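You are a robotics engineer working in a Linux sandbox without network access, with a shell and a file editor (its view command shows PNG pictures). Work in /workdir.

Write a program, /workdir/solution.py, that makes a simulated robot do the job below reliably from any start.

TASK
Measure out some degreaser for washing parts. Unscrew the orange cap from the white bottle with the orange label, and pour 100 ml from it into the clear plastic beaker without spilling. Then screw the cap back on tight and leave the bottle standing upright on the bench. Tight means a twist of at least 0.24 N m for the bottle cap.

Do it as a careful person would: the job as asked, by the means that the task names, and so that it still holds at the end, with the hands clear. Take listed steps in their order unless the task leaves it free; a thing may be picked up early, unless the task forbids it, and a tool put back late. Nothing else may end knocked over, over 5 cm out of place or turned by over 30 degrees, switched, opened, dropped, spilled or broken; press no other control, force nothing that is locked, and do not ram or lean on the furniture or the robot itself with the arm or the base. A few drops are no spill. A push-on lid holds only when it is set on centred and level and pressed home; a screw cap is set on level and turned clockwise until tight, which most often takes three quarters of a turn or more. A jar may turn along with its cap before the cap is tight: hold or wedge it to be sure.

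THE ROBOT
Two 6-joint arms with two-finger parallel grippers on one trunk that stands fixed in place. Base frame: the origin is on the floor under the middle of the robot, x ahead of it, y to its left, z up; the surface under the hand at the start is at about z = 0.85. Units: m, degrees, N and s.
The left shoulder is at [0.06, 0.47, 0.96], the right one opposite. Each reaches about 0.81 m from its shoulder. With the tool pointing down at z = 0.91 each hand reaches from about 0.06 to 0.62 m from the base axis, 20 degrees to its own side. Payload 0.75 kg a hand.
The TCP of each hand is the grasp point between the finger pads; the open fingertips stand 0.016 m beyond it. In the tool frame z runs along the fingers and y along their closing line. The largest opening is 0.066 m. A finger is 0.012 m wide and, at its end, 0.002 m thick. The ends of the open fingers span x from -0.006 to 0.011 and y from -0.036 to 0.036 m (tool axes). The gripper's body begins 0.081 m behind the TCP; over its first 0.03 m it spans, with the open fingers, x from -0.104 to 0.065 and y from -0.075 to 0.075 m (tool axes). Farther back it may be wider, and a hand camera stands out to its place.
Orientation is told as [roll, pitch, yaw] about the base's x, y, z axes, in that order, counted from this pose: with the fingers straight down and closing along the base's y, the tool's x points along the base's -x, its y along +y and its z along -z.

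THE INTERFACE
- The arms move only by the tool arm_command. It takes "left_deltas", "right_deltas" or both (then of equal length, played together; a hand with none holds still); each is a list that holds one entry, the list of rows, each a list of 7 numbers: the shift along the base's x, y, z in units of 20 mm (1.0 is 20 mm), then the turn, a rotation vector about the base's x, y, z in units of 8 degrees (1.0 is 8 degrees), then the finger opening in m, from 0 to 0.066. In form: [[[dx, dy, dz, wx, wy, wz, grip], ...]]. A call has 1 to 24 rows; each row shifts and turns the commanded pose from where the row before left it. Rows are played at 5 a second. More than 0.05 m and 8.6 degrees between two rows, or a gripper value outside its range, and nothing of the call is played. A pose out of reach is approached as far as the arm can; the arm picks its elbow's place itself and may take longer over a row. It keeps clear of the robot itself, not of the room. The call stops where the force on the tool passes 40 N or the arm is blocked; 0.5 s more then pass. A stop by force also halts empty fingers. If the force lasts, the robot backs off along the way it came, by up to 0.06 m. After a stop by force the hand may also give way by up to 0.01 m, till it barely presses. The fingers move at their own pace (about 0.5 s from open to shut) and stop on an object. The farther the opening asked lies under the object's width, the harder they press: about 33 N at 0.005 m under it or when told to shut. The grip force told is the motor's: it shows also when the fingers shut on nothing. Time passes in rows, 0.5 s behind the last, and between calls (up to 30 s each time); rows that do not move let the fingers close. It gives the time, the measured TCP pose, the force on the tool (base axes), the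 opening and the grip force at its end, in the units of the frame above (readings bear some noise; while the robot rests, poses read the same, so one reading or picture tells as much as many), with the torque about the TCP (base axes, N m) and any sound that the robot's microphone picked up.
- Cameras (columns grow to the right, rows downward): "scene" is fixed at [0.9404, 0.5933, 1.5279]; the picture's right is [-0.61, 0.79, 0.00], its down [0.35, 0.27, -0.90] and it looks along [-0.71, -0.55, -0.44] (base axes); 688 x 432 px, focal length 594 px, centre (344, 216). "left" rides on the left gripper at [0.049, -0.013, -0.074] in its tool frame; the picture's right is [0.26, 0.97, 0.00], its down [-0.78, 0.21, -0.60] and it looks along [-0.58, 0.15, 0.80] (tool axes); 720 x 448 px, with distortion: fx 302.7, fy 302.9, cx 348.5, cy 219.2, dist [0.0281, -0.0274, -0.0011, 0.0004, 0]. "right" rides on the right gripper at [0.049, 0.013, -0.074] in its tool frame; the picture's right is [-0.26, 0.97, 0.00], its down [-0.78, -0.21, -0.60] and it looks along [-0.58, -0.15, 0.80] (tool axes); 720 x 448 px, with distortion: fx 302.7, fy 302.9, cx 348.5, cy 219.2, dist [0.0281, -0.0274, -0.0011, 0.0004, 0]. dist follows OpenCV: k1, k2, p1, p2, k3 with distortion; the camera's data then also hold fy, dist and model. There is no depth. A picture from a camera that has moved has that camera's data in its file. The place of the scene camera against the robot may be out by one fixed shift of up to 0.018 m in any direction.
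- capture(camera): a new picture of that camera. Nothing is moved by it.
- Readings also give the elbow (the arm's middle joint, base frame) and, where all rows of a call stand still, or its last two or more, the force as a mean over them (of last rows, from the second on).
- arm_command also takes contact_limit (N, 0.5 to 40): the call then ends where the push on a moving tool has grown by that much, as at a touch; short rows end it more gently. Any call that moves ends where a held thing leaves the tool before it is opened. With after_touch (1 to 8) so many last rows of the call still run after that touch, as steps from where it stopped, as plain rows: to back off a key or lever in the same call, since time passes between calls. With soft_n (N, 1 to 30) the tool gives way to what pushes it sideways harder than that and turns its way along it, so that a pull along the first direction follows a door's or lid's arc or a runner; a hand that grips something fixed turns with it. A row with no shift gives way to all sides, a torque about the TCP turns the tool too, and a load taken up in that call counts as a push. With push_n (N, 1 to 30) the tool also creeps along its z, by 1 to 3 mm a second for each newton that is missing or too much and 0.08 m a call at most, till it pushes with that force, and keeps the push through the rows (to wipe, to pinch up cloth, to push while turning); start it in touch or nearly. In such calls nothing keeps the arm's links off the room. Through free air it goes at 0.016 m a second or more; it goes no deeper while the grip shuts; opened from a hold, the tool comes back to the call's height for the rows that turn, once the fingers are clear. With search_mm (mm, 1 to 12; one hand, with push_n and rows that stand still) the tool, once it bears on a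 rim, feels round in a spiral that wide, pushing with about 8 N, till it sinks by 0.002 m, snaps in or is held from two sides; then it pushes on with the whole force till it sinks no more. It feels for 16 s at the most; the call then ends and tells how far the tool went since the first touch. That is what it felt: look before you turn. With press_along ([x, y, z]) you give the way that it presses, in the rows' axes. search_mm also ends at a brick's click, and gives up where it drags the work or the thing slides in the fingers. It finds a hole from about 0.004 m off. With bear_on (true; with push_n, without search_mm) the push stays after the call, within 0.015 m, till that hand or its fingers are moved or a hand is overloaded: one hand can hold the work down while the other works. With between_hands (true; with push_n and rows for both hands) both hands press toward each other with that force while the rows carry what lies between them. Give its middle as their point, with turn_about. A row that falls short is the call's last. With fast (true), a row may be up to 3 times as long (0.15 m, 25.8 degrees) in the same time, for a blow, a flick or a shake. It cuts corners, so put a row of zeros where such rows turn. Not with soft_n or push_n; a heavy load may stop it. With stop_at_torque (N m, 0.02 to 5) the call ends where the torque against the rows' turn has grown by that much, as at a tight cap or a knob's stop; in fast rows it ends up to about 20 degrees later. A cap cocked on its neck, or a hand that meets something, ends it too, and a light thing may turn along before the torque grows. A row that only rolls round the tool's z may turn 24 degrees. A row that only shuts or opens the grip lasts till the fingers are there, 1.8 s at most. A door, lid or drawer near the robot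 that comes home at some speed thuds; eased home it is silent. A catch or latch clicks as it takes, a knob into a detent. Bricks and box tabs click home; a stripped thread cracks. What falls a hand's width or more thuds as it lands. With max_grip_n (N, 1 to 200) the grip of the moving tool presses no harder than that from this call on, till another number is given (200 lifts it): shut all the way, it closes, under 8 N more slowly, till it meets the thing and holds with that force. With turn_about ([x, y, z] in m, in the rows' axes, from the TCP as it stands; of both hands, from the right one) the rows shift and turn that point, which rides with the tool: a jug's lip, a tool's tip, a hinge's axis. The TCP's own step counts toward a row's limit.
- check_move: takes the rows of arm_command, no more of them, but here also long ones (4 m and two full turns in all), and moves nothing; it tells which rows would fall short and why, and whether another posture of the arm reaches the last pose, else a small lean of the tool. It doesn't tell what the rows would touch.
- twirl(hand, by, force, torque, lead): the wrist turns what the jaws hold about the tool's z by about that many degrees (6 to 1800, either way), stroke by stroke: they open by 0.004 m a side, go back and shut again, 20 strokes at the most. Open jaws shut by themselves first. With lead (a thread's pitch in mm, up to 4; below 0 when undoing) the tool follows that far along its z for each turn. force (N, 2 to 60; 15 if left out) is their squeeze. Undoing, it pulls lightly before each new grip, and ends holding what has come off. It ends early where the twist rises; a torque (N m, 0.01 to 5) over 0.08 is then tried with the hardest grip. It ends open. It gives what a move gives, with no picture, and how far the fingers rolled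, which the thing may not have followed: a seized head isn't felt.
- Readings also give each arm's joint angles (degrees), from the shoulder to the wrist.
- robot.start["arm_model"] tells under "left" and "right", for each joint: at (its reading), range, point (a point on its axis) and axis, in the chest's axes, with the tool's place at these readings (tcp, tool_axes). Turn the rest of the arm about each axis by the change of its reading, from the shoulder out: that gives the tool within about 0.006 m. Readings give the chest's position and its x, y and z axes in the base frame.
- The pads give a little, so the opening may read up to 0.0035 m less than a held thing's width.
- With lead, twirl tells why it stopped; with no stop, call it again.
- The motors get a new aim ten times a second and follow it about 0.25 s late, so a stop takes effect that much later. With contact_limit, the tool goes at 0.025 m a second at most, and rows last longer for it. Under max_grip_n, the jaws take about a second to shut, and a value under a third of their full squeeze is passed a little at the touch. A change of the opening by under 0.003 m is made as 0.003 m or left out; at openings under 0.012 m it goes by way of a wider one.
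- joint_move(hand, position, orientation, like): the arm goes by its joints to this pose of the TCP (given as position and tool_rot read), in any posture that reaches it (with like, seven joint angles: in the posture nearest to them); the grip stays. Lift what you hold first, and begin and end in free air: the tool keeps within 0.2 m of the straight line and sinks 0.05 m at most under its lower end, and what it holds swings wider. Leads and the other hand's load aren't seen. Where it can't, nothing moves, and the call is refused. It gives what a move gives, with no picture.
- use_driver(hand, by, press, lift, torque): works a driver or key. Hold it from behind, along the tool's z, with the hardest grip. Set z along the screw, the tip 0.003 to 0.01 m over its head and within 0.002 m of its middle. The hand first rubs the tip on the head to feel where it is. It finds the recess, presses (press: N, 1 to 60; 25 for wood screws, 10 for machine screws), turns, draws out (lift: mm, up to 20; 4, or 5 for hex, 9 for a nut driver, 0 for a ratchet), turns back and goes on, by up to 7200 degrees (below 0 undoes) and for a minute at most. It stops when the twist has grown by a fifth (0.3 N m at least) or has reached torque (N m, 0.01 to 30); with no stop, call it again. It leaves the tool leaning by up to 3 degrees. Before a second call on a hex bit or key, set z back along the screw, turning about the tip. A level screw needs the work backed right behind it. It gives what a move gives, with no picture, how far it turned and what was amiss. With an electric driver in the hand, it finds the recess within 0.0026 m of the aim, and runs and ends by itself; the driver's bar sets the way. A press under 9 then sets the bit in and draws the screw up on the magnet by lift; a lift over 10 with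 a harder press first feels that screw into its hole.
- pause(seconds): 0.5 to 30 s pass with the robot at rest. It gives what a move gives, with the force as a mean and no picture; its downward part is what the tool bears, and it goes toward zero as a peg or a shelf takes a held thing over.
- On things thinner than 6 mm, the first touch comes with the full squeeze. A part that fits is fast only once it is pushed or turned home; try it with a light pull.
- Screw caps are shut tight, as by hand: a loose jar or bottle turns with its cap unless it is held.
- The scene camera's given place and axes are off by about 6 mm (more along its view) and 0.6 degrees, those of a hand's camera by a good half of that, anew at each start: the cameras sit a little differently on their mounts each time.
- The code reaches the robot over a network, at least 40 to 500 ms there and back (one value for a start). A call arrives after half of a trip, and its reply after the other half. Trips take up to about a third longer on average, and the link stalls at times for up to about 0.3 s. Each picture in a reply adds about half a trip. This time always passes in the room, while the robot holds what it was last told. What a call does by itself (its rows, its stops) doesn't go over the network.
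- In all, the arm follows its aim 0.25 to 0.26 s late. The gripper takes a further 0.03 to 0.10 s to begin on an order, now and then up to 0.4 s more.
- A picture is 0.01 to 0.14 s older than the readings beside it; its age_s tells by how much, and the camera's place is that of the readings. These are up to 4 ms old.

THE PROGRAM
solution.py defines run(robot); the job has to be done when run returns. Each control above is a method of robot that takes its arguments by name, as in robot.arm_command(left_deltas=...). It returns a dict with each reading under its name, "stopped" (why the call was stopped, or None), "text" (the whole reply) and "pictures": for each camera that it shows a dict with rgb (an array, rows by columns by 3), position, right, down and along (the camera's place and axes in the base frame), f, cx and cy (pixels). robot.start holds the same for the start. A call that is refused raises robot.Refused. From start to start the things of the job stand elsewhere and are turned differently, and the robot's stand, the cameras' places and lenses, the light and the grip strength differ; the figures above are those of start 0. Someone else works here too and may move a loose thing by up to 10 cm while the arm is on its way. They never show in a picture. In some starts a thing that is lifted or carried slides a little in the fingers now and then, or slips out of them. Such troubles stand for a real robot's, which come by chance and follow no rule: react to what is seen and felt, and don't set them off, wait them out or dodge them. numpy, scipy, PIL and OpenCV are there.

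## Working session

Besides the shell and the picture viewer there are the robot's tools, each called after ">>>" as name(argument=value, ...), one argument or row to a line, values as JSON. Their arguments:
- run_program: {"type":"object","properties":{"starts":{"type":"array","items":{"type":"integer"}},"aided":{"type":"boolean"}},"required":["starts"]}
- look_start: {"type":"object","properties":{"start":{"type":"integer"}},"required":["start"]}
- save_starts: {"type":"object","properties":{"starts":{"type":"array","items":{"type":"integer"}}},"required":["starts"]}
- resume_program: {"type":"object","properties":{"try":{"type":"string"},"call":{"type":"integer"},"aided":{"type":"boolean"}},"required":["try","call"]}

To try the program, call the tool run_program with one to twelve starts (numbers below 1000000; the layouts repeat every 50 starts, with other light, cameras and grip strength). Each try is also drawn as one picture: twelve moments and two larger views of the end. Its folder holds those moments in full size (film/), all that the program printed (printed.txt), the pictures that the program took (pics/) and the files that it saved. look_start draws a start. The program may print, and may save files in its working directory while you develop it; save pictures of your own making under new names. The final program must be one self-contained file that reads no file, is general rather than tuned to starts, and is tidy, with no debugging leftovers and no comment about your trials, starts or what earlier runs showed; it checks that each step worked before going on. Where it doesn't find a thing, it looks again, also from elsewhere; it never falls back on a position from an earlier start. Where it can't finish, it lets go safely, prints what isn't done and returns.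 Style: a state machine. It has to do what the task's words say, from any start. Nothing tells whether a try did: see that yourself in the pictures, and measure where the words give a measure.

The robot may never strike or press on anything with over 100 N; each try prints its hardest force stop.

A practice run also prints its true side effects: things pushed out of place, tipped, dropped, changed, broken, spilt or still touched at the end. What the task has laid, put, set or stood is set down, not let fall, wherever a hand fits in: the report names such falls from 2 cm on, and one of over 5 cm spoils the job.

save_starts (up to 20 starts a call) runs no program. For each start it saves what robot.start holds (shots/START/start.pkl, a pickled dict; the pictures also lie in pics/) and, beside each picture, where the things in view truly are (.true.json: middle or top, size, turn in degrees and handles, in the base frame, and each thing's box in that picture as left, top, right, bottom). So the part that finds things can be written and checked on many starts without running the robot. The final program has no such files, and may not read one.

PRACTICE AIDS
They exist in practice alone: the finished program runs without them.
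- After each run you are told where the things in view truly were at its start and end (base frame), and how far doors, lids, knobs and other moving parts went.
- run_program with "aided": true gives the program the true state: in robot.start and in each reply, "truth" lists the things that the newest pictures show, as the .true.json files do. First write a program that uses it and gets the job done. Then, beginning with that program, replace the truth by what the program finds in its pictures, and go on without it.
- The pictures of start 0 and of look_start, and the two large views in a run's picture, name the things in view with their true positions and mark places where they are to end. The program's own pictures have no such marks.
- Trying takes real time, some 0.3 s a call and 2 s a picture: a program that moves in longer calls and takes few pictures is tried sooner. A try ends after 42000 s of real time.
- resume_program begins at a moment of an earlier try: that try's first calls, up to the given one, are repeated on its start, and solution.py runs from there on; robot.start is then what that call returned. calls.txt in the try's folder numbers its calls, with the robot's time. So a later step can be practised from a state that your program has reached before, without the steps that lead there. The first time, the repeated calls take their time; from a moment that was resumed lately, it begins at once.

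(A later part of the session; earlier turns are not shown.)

View /workdir/dev/m_scene0.png

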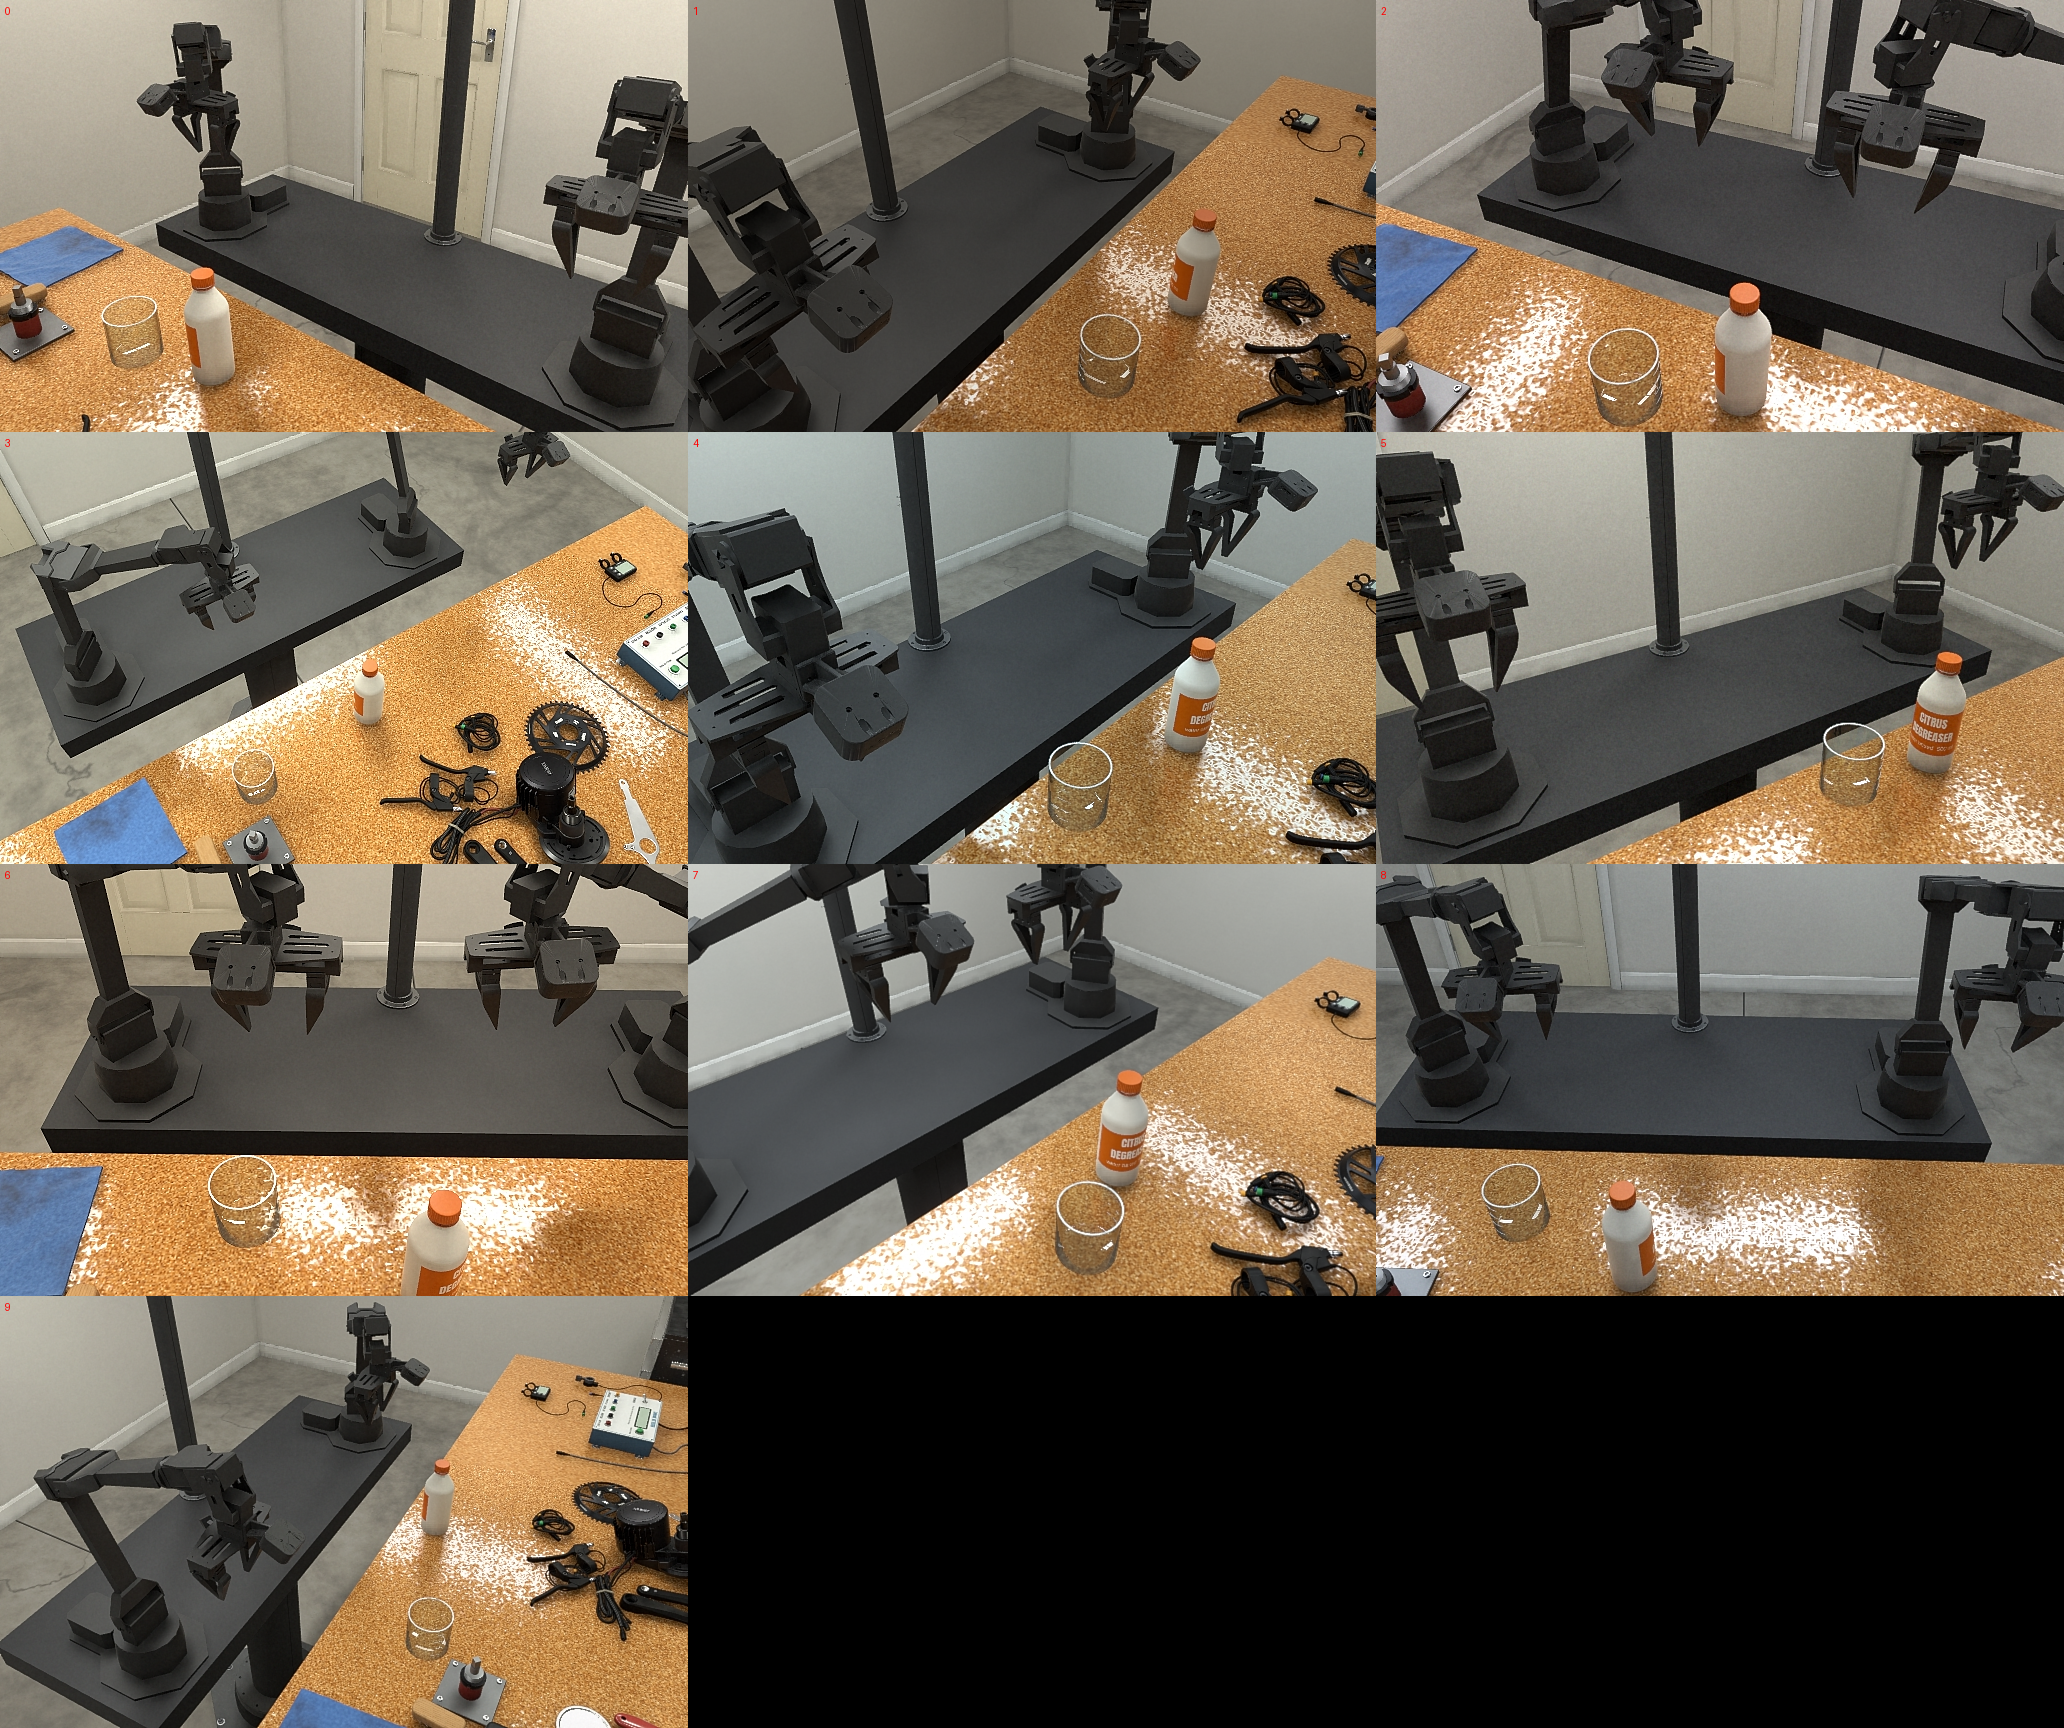

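View /workdir/dev/m_scene1.png

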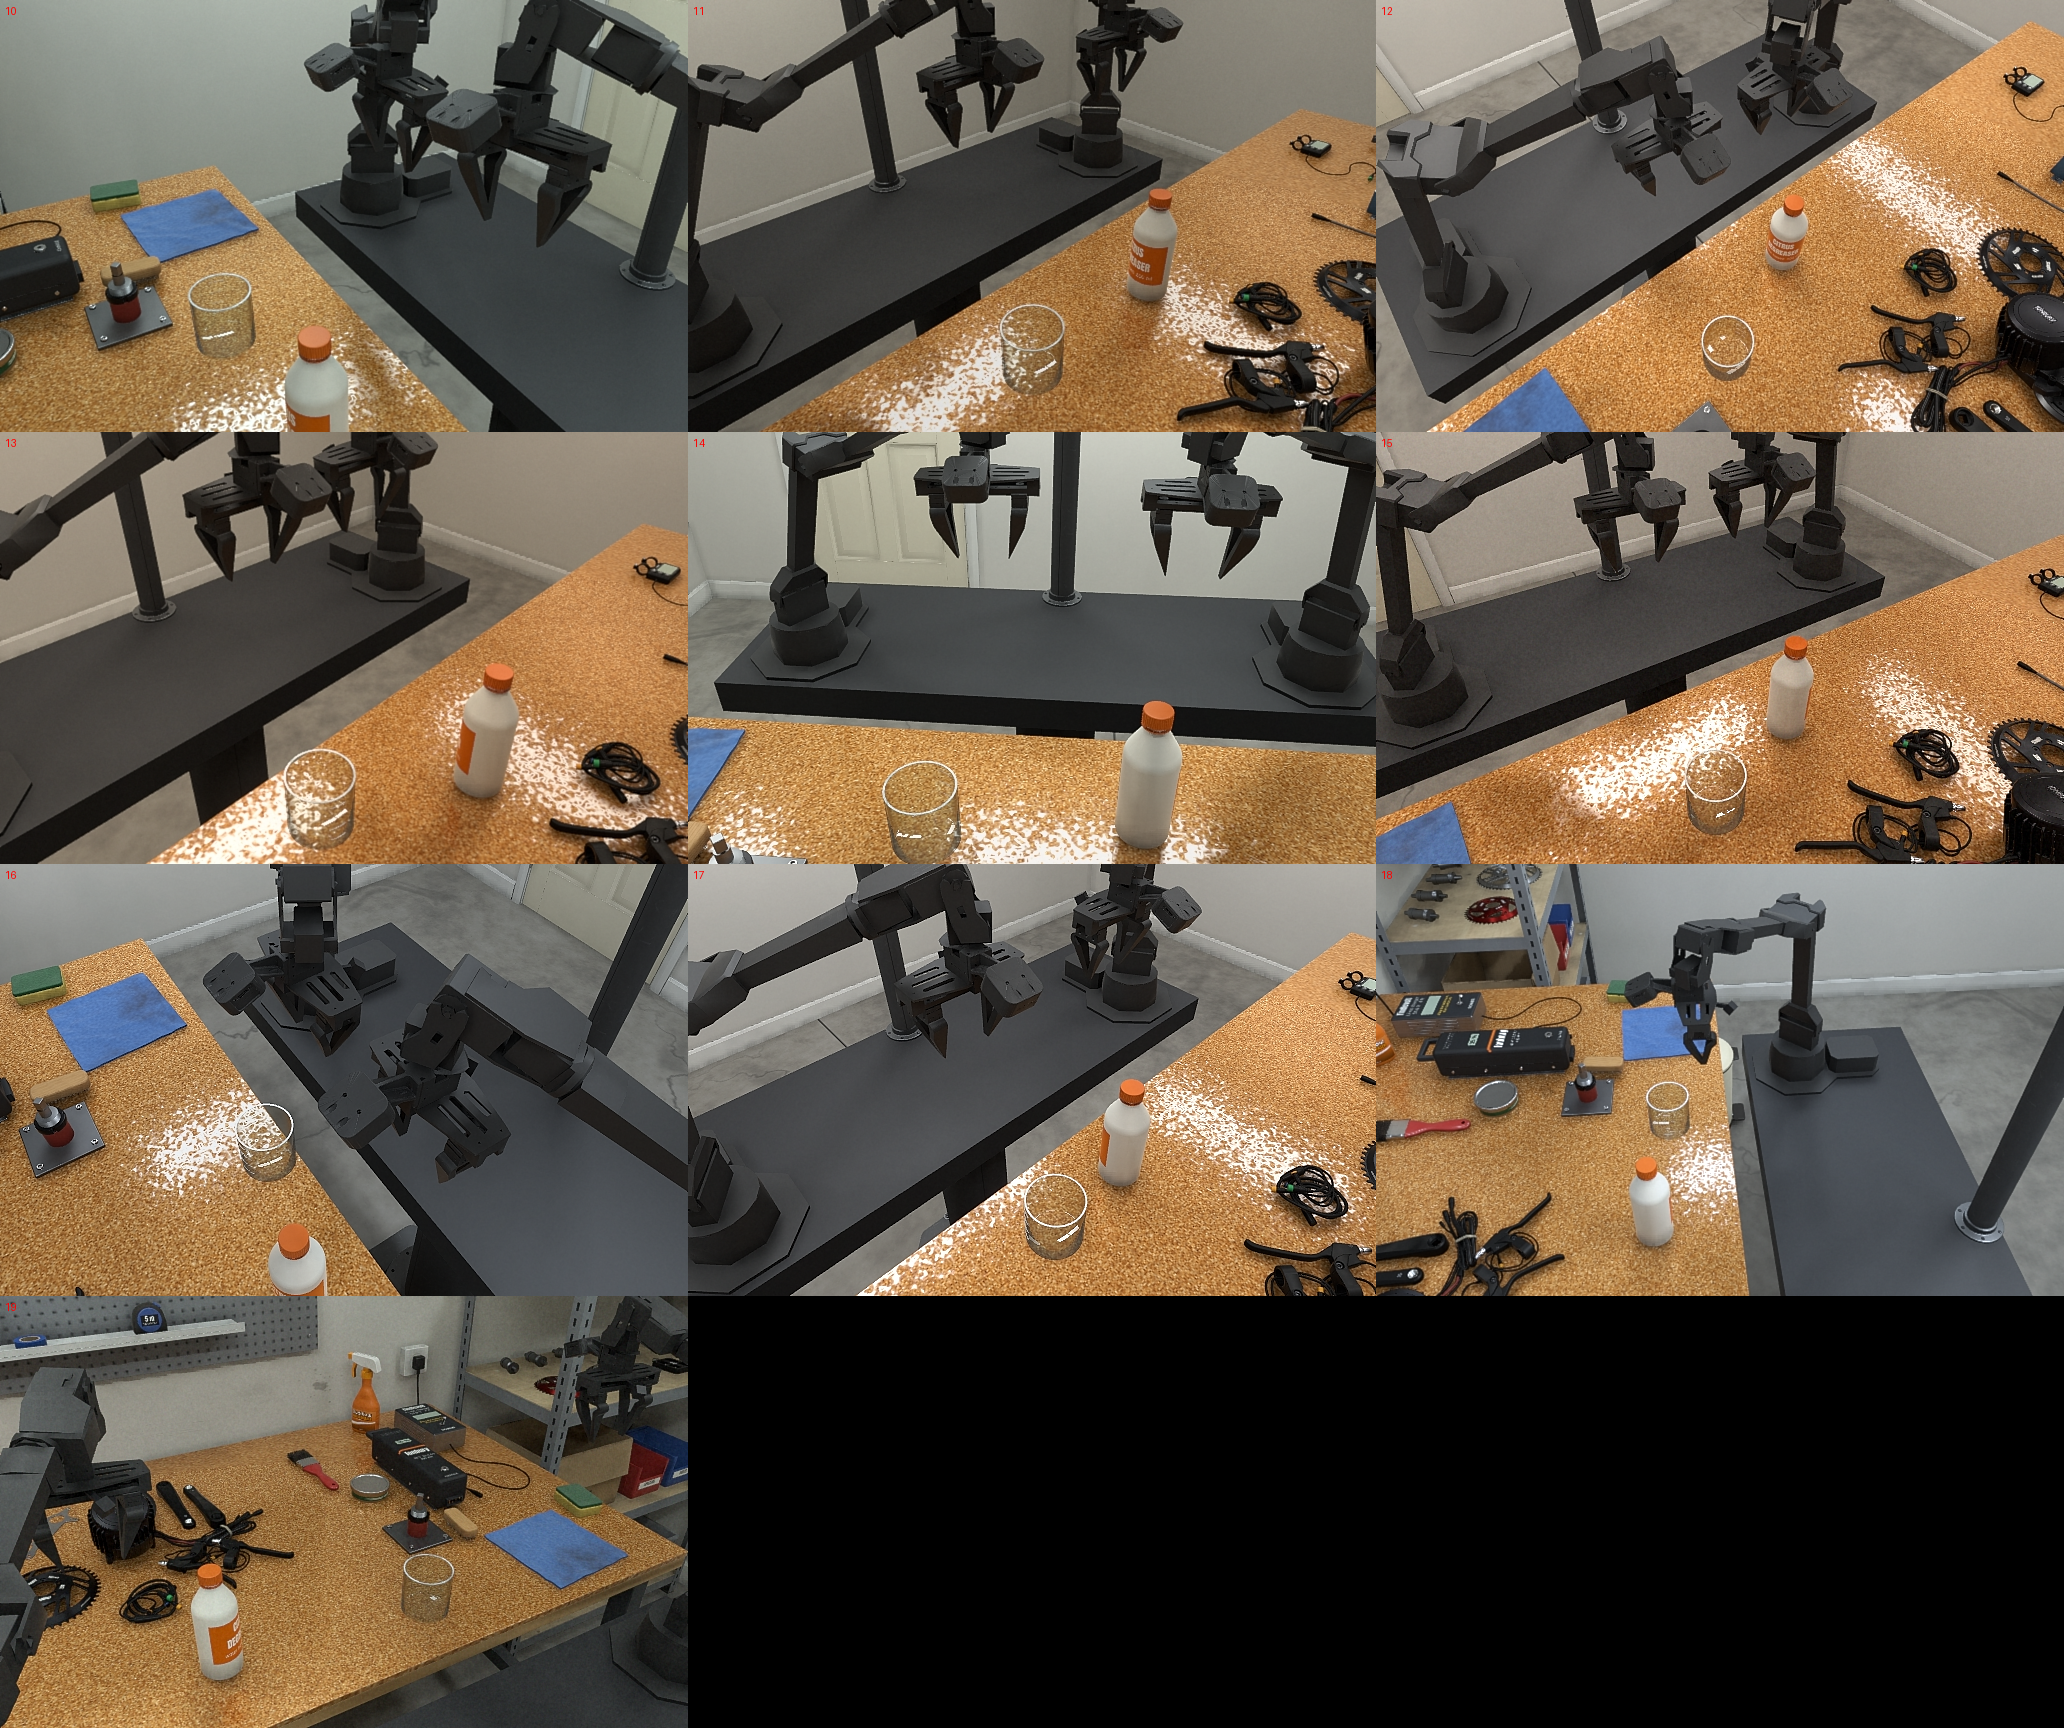

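View /workdir/dev/m_scene2.png

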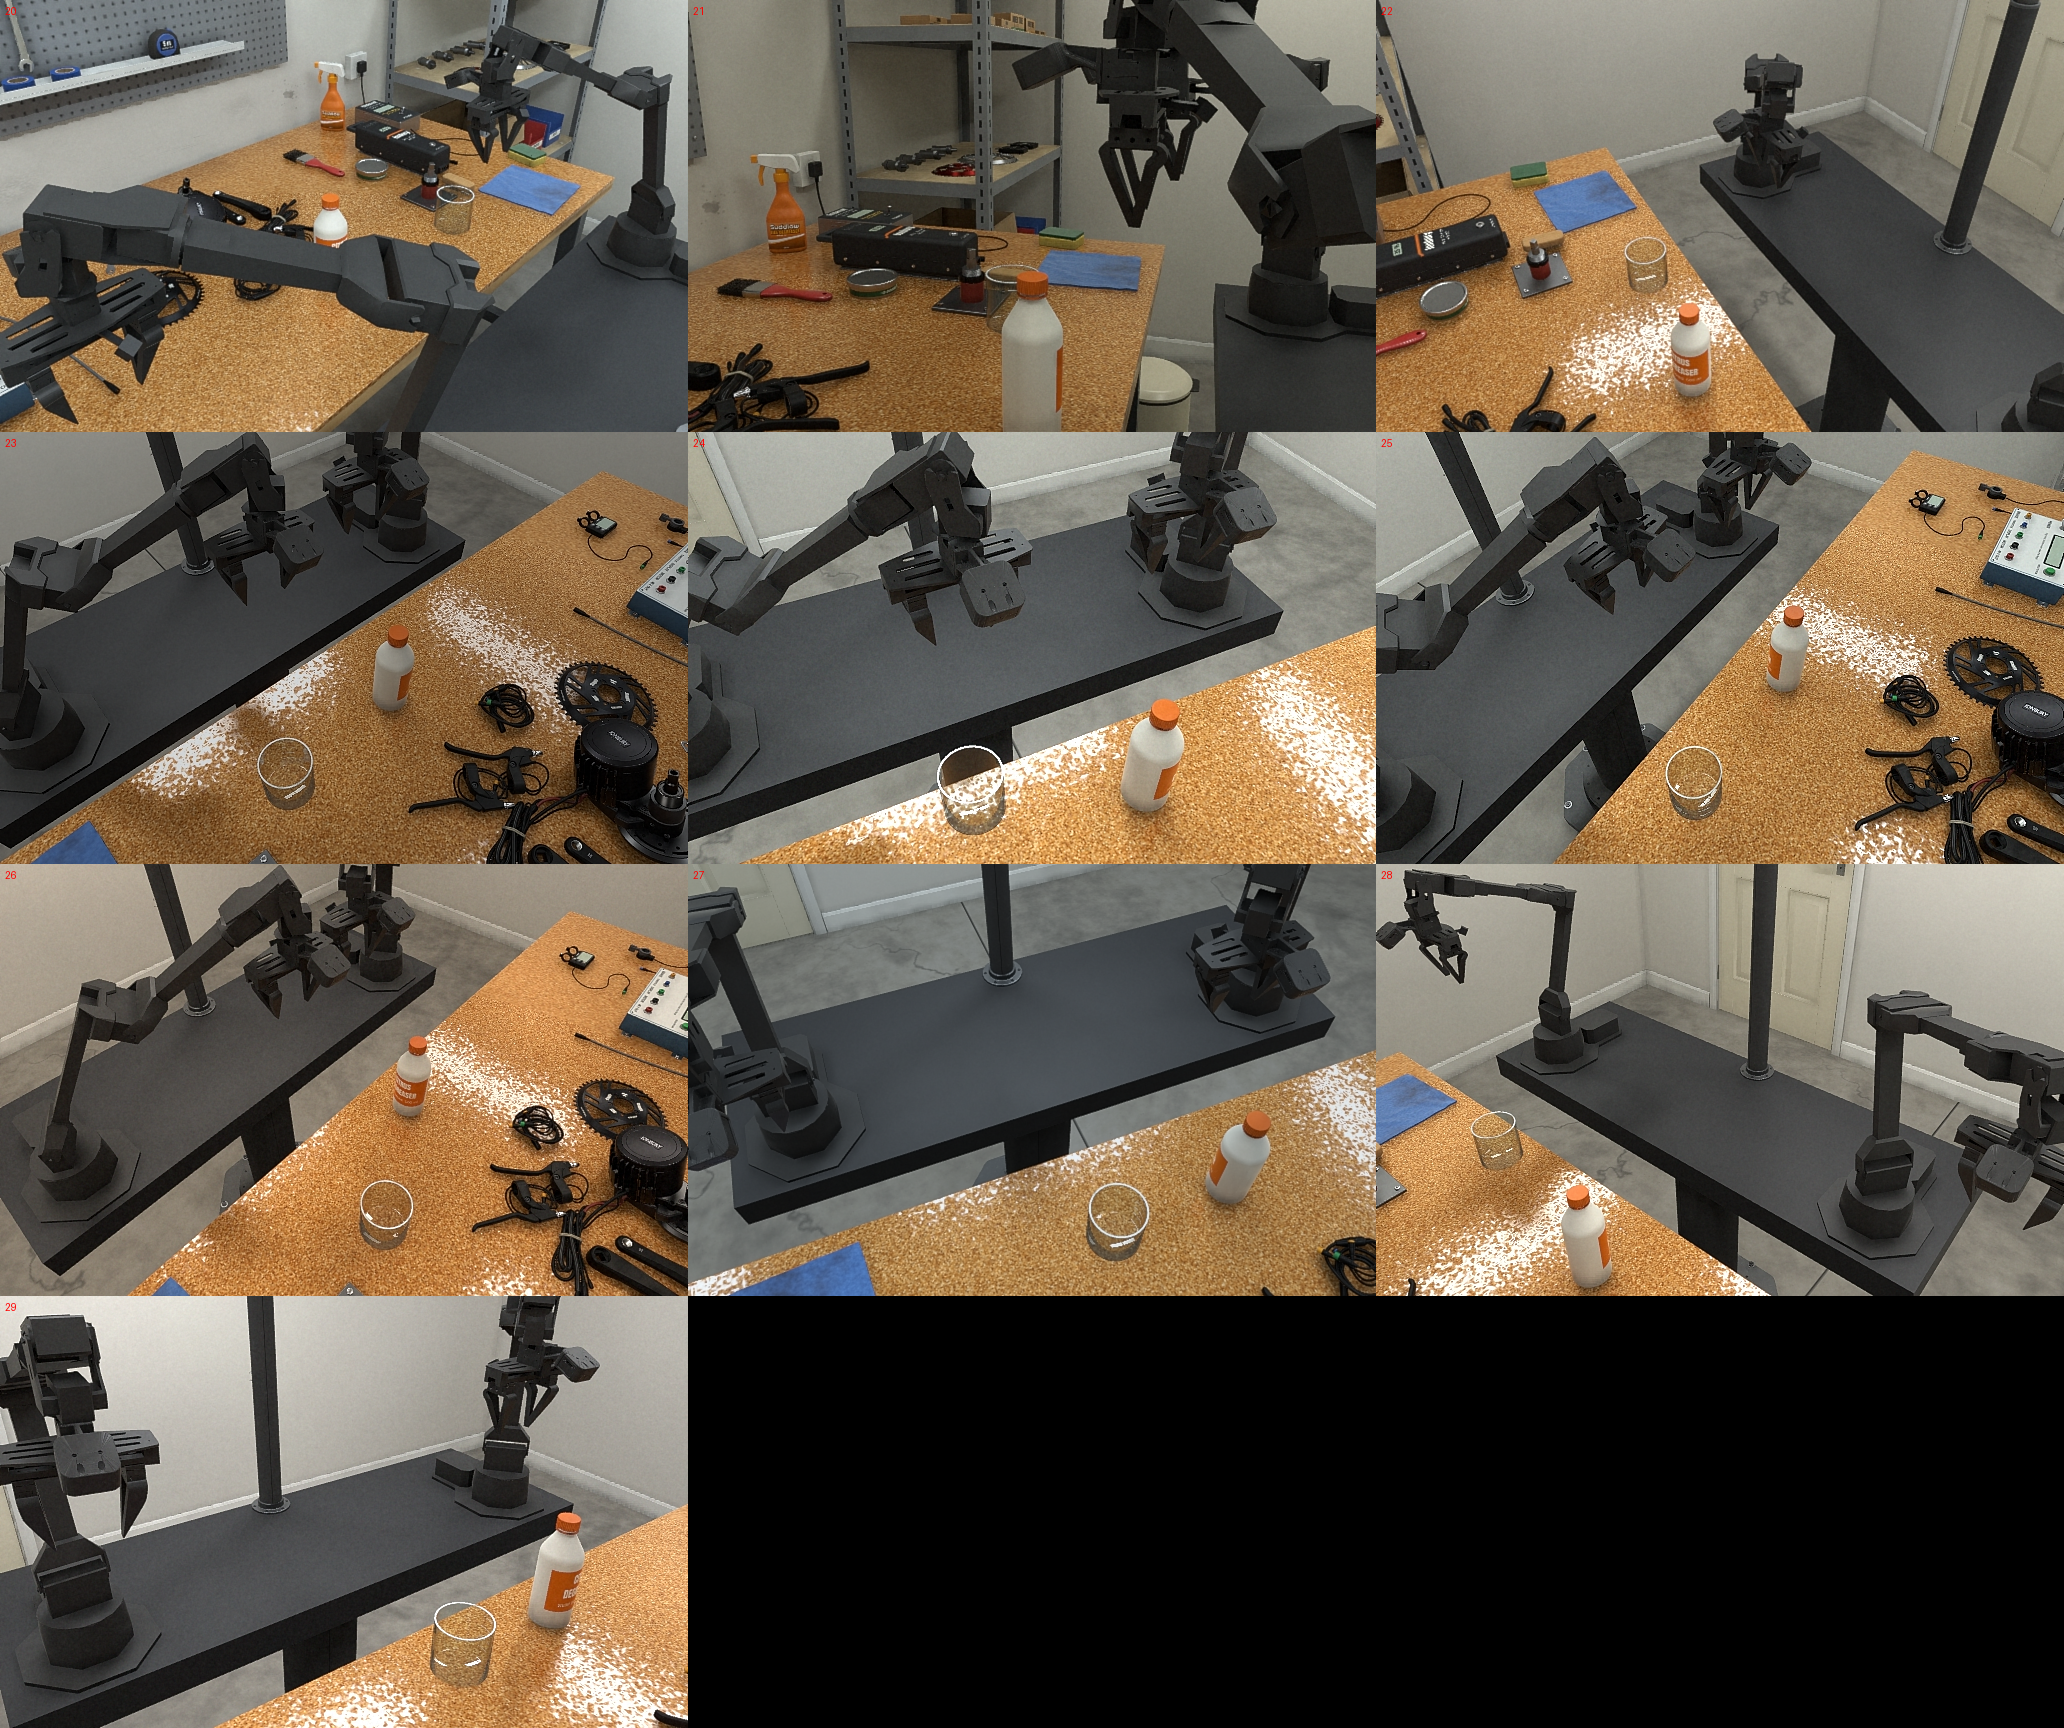

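```bash
cd /workdir && cat > dev/z.py <<'E'
import json
from PIL import Image
out=[]
for s in [21,14,10,5,2]:
    im=Image.open(f'shots/{s}/pics/000_scene.png').convert('RGB')
    t={x['name']:x for x in json.load(open(f'shots/{s}/pics/000_scene.true.json'))['things']}
    b=t['degreaser bottle']['box']; cx=(b[0]+b[2])//2
    out.append(im.crop((cx-40,b[1]-25,cx+40,b[1]+135)).resize((400,800),Image.BICUBIC))
M=Image.new('RGB',(2000,800))
for i,o in enumerate(out): M.paste(o,(i*400,0))
M.save('dev/z.png')
E
python3 dev/z.py; python3 -c "import mujoco" ; pip list 2>/dev/null | head -50
```

```text
(no output)
```

View /workdir/dev/z.png

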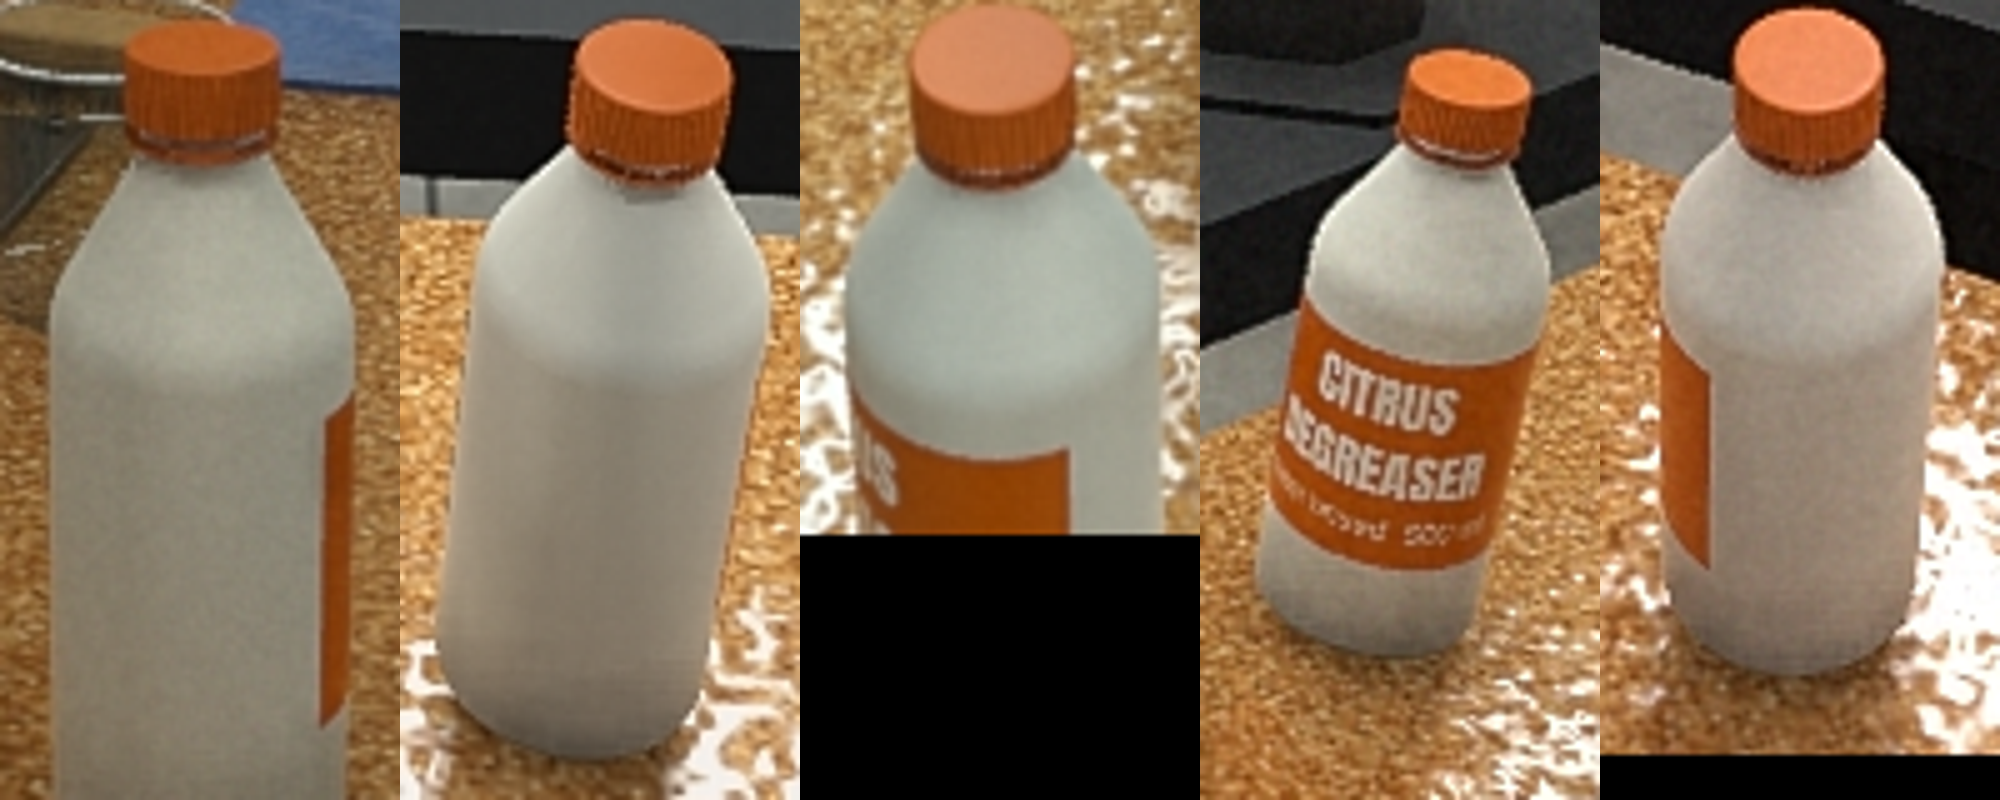

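```bash
cd /workdir && cat > dev/lib0.py <<'E'
import numpy as np, cv2, math, pickle
from scipy.spatial.transform import Rotation as Rot
np.set_printoptions(precision=4, suppress=True, linewidth=200)
R0=np.diag([-1.,1,-1])
def rot_of(rpy): return Rot.from_euler('xyz',rpy,degrees=True).as_matrix()@R0
def rpy_of(R): return Rot.from_matrix(R@R0).as_euler('xyz',degrees=True)
def rv(v): return Rot.from_rotvec(np.asarray(v,float),degrees=True).as_matrix()
def tool(az,pitch,roll=0):
    # az: heading of the fingers, pitch: degrees below level
    return rv([0,0,az])@rv([0,pitch-90,0])@R0@rv([0,0,roll])
class Bot:
    def __init__(s,robot):
        s.r=robot; s.last=robot.start
        s.cmd={h:s.pose(h) for h in('left','right')}
        s.grip={h:0.066 if s.last[h+'_grip_force']<1 else 0.0 for h in('left','right')}
    def pose(s,h): return np.array(s.last[h+'_position']),rot_of(s.last[h+'_tool_rot'])
    def show(s,h,tag=''):
        p,R=s.pose(h); cp,cR=s.cmd[h]; L=s.last
        print(f"{tag} t={L['time_s']} {h} p={p} err_mm={np.round((p-cp)*1000,1)} rerr={np.round(Rot.from_matrix(R@cR.T).as_rotvec(degrees=True),1)} F={L[h+'_ft_force']} T={L[h+'_ft_torque']} w={L[h+'_gripper_width']} gf={L[h+'_grip_force']} q={L[h+'_joint angles']} stop={L['stopped']}")
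    def truth(s):
        for t in s.last.get('truth',[]) if isinstance(s.last.get('truth',[]),list) else s.last['truth']['things']:
            if any(k in t['name'] for k in('bottle','beaker')): print('   truth',{k:v for k,v in t.items() if k not in('box','size')})
    def move(s,h,p=None,R=None,grip=None,step=0.03,turn=7,hold=0,**kw):
        cp,cR=s.cmd[h]
        p=cp if p is None else np.array(p,float); R=cR if R is None else R
        if grip is not None: s.grip[h]=grip
        d=p-cp; w=Rot.from_matrix(R@cR.T).as_rotvec(degrees=True)
        n=max(1,math.ceil(np.linalg.norm(d)/step-1e-6),math.ceil(np.linalg.norm(w)/turn-1e-6))
        rows=[[*map(float,d/n/0.02),*map(float,w/n/8),s.grip[h]]]*n+[[0,0,0,0,0,0,s.grip[h]]]*hold
        while rows:
            s.last=s.r.arm_command(**{h+'_deltas':[rows[:24]]},**kw); rows=rows[24:]
            if s.last['stopped']: break
        s.cmd[h]=(p,R)
        return s.last
    def snap(s,c):
        s.last={**s.last,**s.r.capture(camera=c)}
        return s.last['pictures'][c]
E
cat > dev/e1.py <<'E'
import time
def run(robot):
    b=Bot(robot)
    print(robot.start.keys()); print(robot.start['truth'])
    b.show('right','start')
    for i in range(2):
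        b.move('right'); b.show('right','zero')
    print(b.last['text']); print(b.last.keys(), b.last['pictures'].keys())
    p,R=b.cmd['right']
    for d in ([.05,0,0],[0,0,0],[0,0,.05],[0,0,0],[0,0,-.05],[0,0,0],[0,.002,0],[0,.004,0],[0,.006,0],[0,.008,0],[0,.006,0],[0,.004,0],[0,.002,0],[0,0,0]):
        b.move('right',p+d); b.show('right',str(d))
    r=robot.capture(camera='scene'); print(r['text'], r.keys())
    r=robot.pause(seconds=1); print(r['text'], r.keys())
    r=robot.check_move(right_deltas=[[[10,10,0,0,0,0,0.066]]]); print(r['text'], r.keys())
    T={t['name']:t for t in (robot.start['truth'] if isinstance(robot.start['truth'],list) else robot.start['truth']['things'])}
    B=np.array(T['degreaser bottle']['centre'])
    az=math.degrees(math.atan2(B[1]+.47,B[0]-.06)); u=np.array([math.cos(math.radians(az)),math.sin(math.radians(az)),0])
    b.move('right',[*(B-0.10*u)[:2],1.10],tool(az,15)); b.show('right','above'); b.truth()
    b.snap('scene'); b.snap('right')
    b.move('right',[*(B-0.10*u)[:2],1.01],tool(az,15)); b.show('right','pre'); b.truth()
    b.snap('scene'); b.snap('right')
E
cat > dev/mk.sh <<'E'
#!/bin/bash
cat "$@" > /workdir/solution.py
E
chmod +x dev/mk.sh; dev/mk.sh dev/lib0.py dev/e1.py
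```

```text
(no output)
```

>>> run_program(
  starts=[3],
  aided=true,
)

```text
start 3: the program ran to its end; ended at 25 s after 25 calls; force stops 0; side effects: none; picture: runs/003_start3/film.png
truly, at the start (base frame, m): degreaser bottle middle [0.497, 0.041, 0.944], turned -64.0 degrees; wash beaker middle [0.523, -0.265, 0.895], turned -128.0 degrees; bottle cap middle [0.497, 0.041, 1.033], turned -64.0 degrees; handlebar display middle [0.483, 0.9, 0.865], turned -90.0 degrees
truly, at the end (base frame, m): degreaser bottle middle [0.497, 0.041, 0.944], turned -64.0 degrees; wash beaker middle [0.523, -0.265, 0.895], turned -128.0 degrees; bottle cap middle [0.497, 0.041, 1.033], turned -64.0 degrees; left brake handle middle [0.733, -0.013, 0.862], turned to -0.0 degrees (shut 0.0, open 22.0); yellow harness brake connector middle [0.649, 0.189, 0.865], turned -60.0 degrees; right brake handle middle [0.713, 0.105, 0.862], turned to -0.0 degrees (shut 0.0, open 22.0); green harness display connector middle [0.67, 0.201, 0.876], turned -59.0 degrees; left brake lever middle [0.752, 0.052, 0.865], turned -90.0 degrees; brake lever lead middle [0.749, 0.058, 0.855]; lock ring middle [0.65, -0.33, 0.9], turned -90.0 degrees; yellow-ringed harness brake connector middle [0.657, 0.228, 0.864], turned -121.0 degrees; harness main connector middle [0.694, 0.187, 0.856], turned 56.0 degrees; wiring harness middle [0.645, 0.239, 0.857], turned 163.0 degrees; left brake plug middle [0.768, 0.076, 0.854], turned 26.0 degrees; handlebar display middle [0.483, 0.9, 0.865], turned -90.0 degrees; harness cable middle [0.69, 0.218, 0.859]
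truly, parts that move: left brake handle turns from 0 (shut) to 22 (open) degrees: -0 at the start, -0 to -0 on the way, -0 at the end; right brake handle turns from 0 (shut) to 22 (open) degrees: -0 at the start, -0 to -0 on the way, -0 at the end
ft_ft_force: [1.4, 1.9, 4.4]
left_mean force: [0.4, 0.67, 1.62]
left_ft_torque: [-0.33, 0.23, -0.05]
left_gripper_width: 0.066
left_grip_force: 0.1
left_joint angles: [-38.9, -14.2, 0.0, 89.9, -0.1, 106.0, -38.8]
left_elbow: [0.0481, 0.46, 1.265]
right_position: [0.3053, -0.1791, 1.1455]
right_tool_rot: [-0.8, 0.6, -0.1]
right_ft_force: [6.4, 9.3, 9.5]
right_mean force: [7.04, 9.81, 9.4]
right_ft_torque: [-0.22, 0.1, -0.02]
right_gripper_width: 0.066
right_grip_force: 0.1
right_joint angles: [49.9, 7.8, 0.0, 63.5, 0.0, 109.7, 49.9]
right_elbow: [0.124, -0.3941, 1.2491]
chest position: [0.0, -0.0001, 0.9598]
chest axes: [[1.0, 0.0, 0.0], [0.0, 1.0, 0.0], [0.0, 0.0, 1.0]] dict_keys(['stopped', 'text', 'time_s', 'left_position', 'left_tool_rot', 'left_ft_force', 'left_mean force', 'left_ft_torque', 'left_gripper_width', 'left_grip_force', 'left_joint angles', 'left_elbow', 'right_position', 'right_tool_rot', 'right_ft_force', 'right_mean force', 'right_ft_torque', 'right_gripper_width', 'right_grip_force', 'right_joint angles', 'right_elbow', 'chest position', 'chest axes', 'truth', 'pictures'])
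right hand would fall short: row 1 (row 1: joint 5 at its end (1 is at the shoulder); short by 0.198 m and 0.0 degrees; no clear posture reaches the last pose from here) dict_keys(['stopped', 'text', 'right hand would fall short', 'truth', 'pictures'])
above t=22.1 right p=[ 0.4252 -0.0398  1.1074] err_mm=[-6.8 -4.8  7.4] rerr=[-1.2  2.9 -0.8] F=[-2.9, 2.5, 5.1] T=[-0.22, 0.2, -0.23] w=0.066 gf=0.1 q=[50.0, 5.2, 0.0, 101.2, -32.3, 1.7, 34.0] stop=None
   truth {'name': 'degreaser bottle', 'centre': [0.497, 0.041, 0.944], 'yaw': -64.0, 'tilt': 0, 'foot_top_z': [0.85, 1.038]}
   truth {'name': 'wash beaker', 'centre': [0.523, -0.265, 0.895], 'yaw': -128.0, 'tilt': 0, 'foot_top_z': [0.85, 0.94]}
   truth {'name': 'bottle cap', 'centre': [0.497, 0.041, 1.033], 'yaw': -64.0, 'tilt': 0, 'foot_top_z': [1.025, 1.041]}
pre t=23.9 right p=[ 0.4256 -0.0396  1.1048] err_mm=[-6.4 -4.6 94.8] rerr=[-1.2  2.9 -0.7] F=[-2.8, 2.9, 4.6] T=[-0.22, 0.22, -0.21] w=0.066 gf=0.0 q=[49.9, 5.4, 0.0, 101.5, -33.6, 1.3, 35.2] stop=None
   truth {'name': 'degreaser bottle', 'centre': [0.497, 0.041, 0.944], 'yaw': -64.0, 'tilt': 0, 'foot_top_z': [0.85, 1.038]}
   truth {'name': 'wash beaker', 'centre': [0.523, -0.265, 0.895], 'yaw': -128.0, 'tilt': 0, 'foot_top_z': [0.85, 0.94]}
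   truth {'name': 'bottle cap', 'centre': [0.497, 0.041, 1.033], 'yaw': -64.0, 'tilt': 0, 'foot_top_z': [1.025, 1.041]}
```

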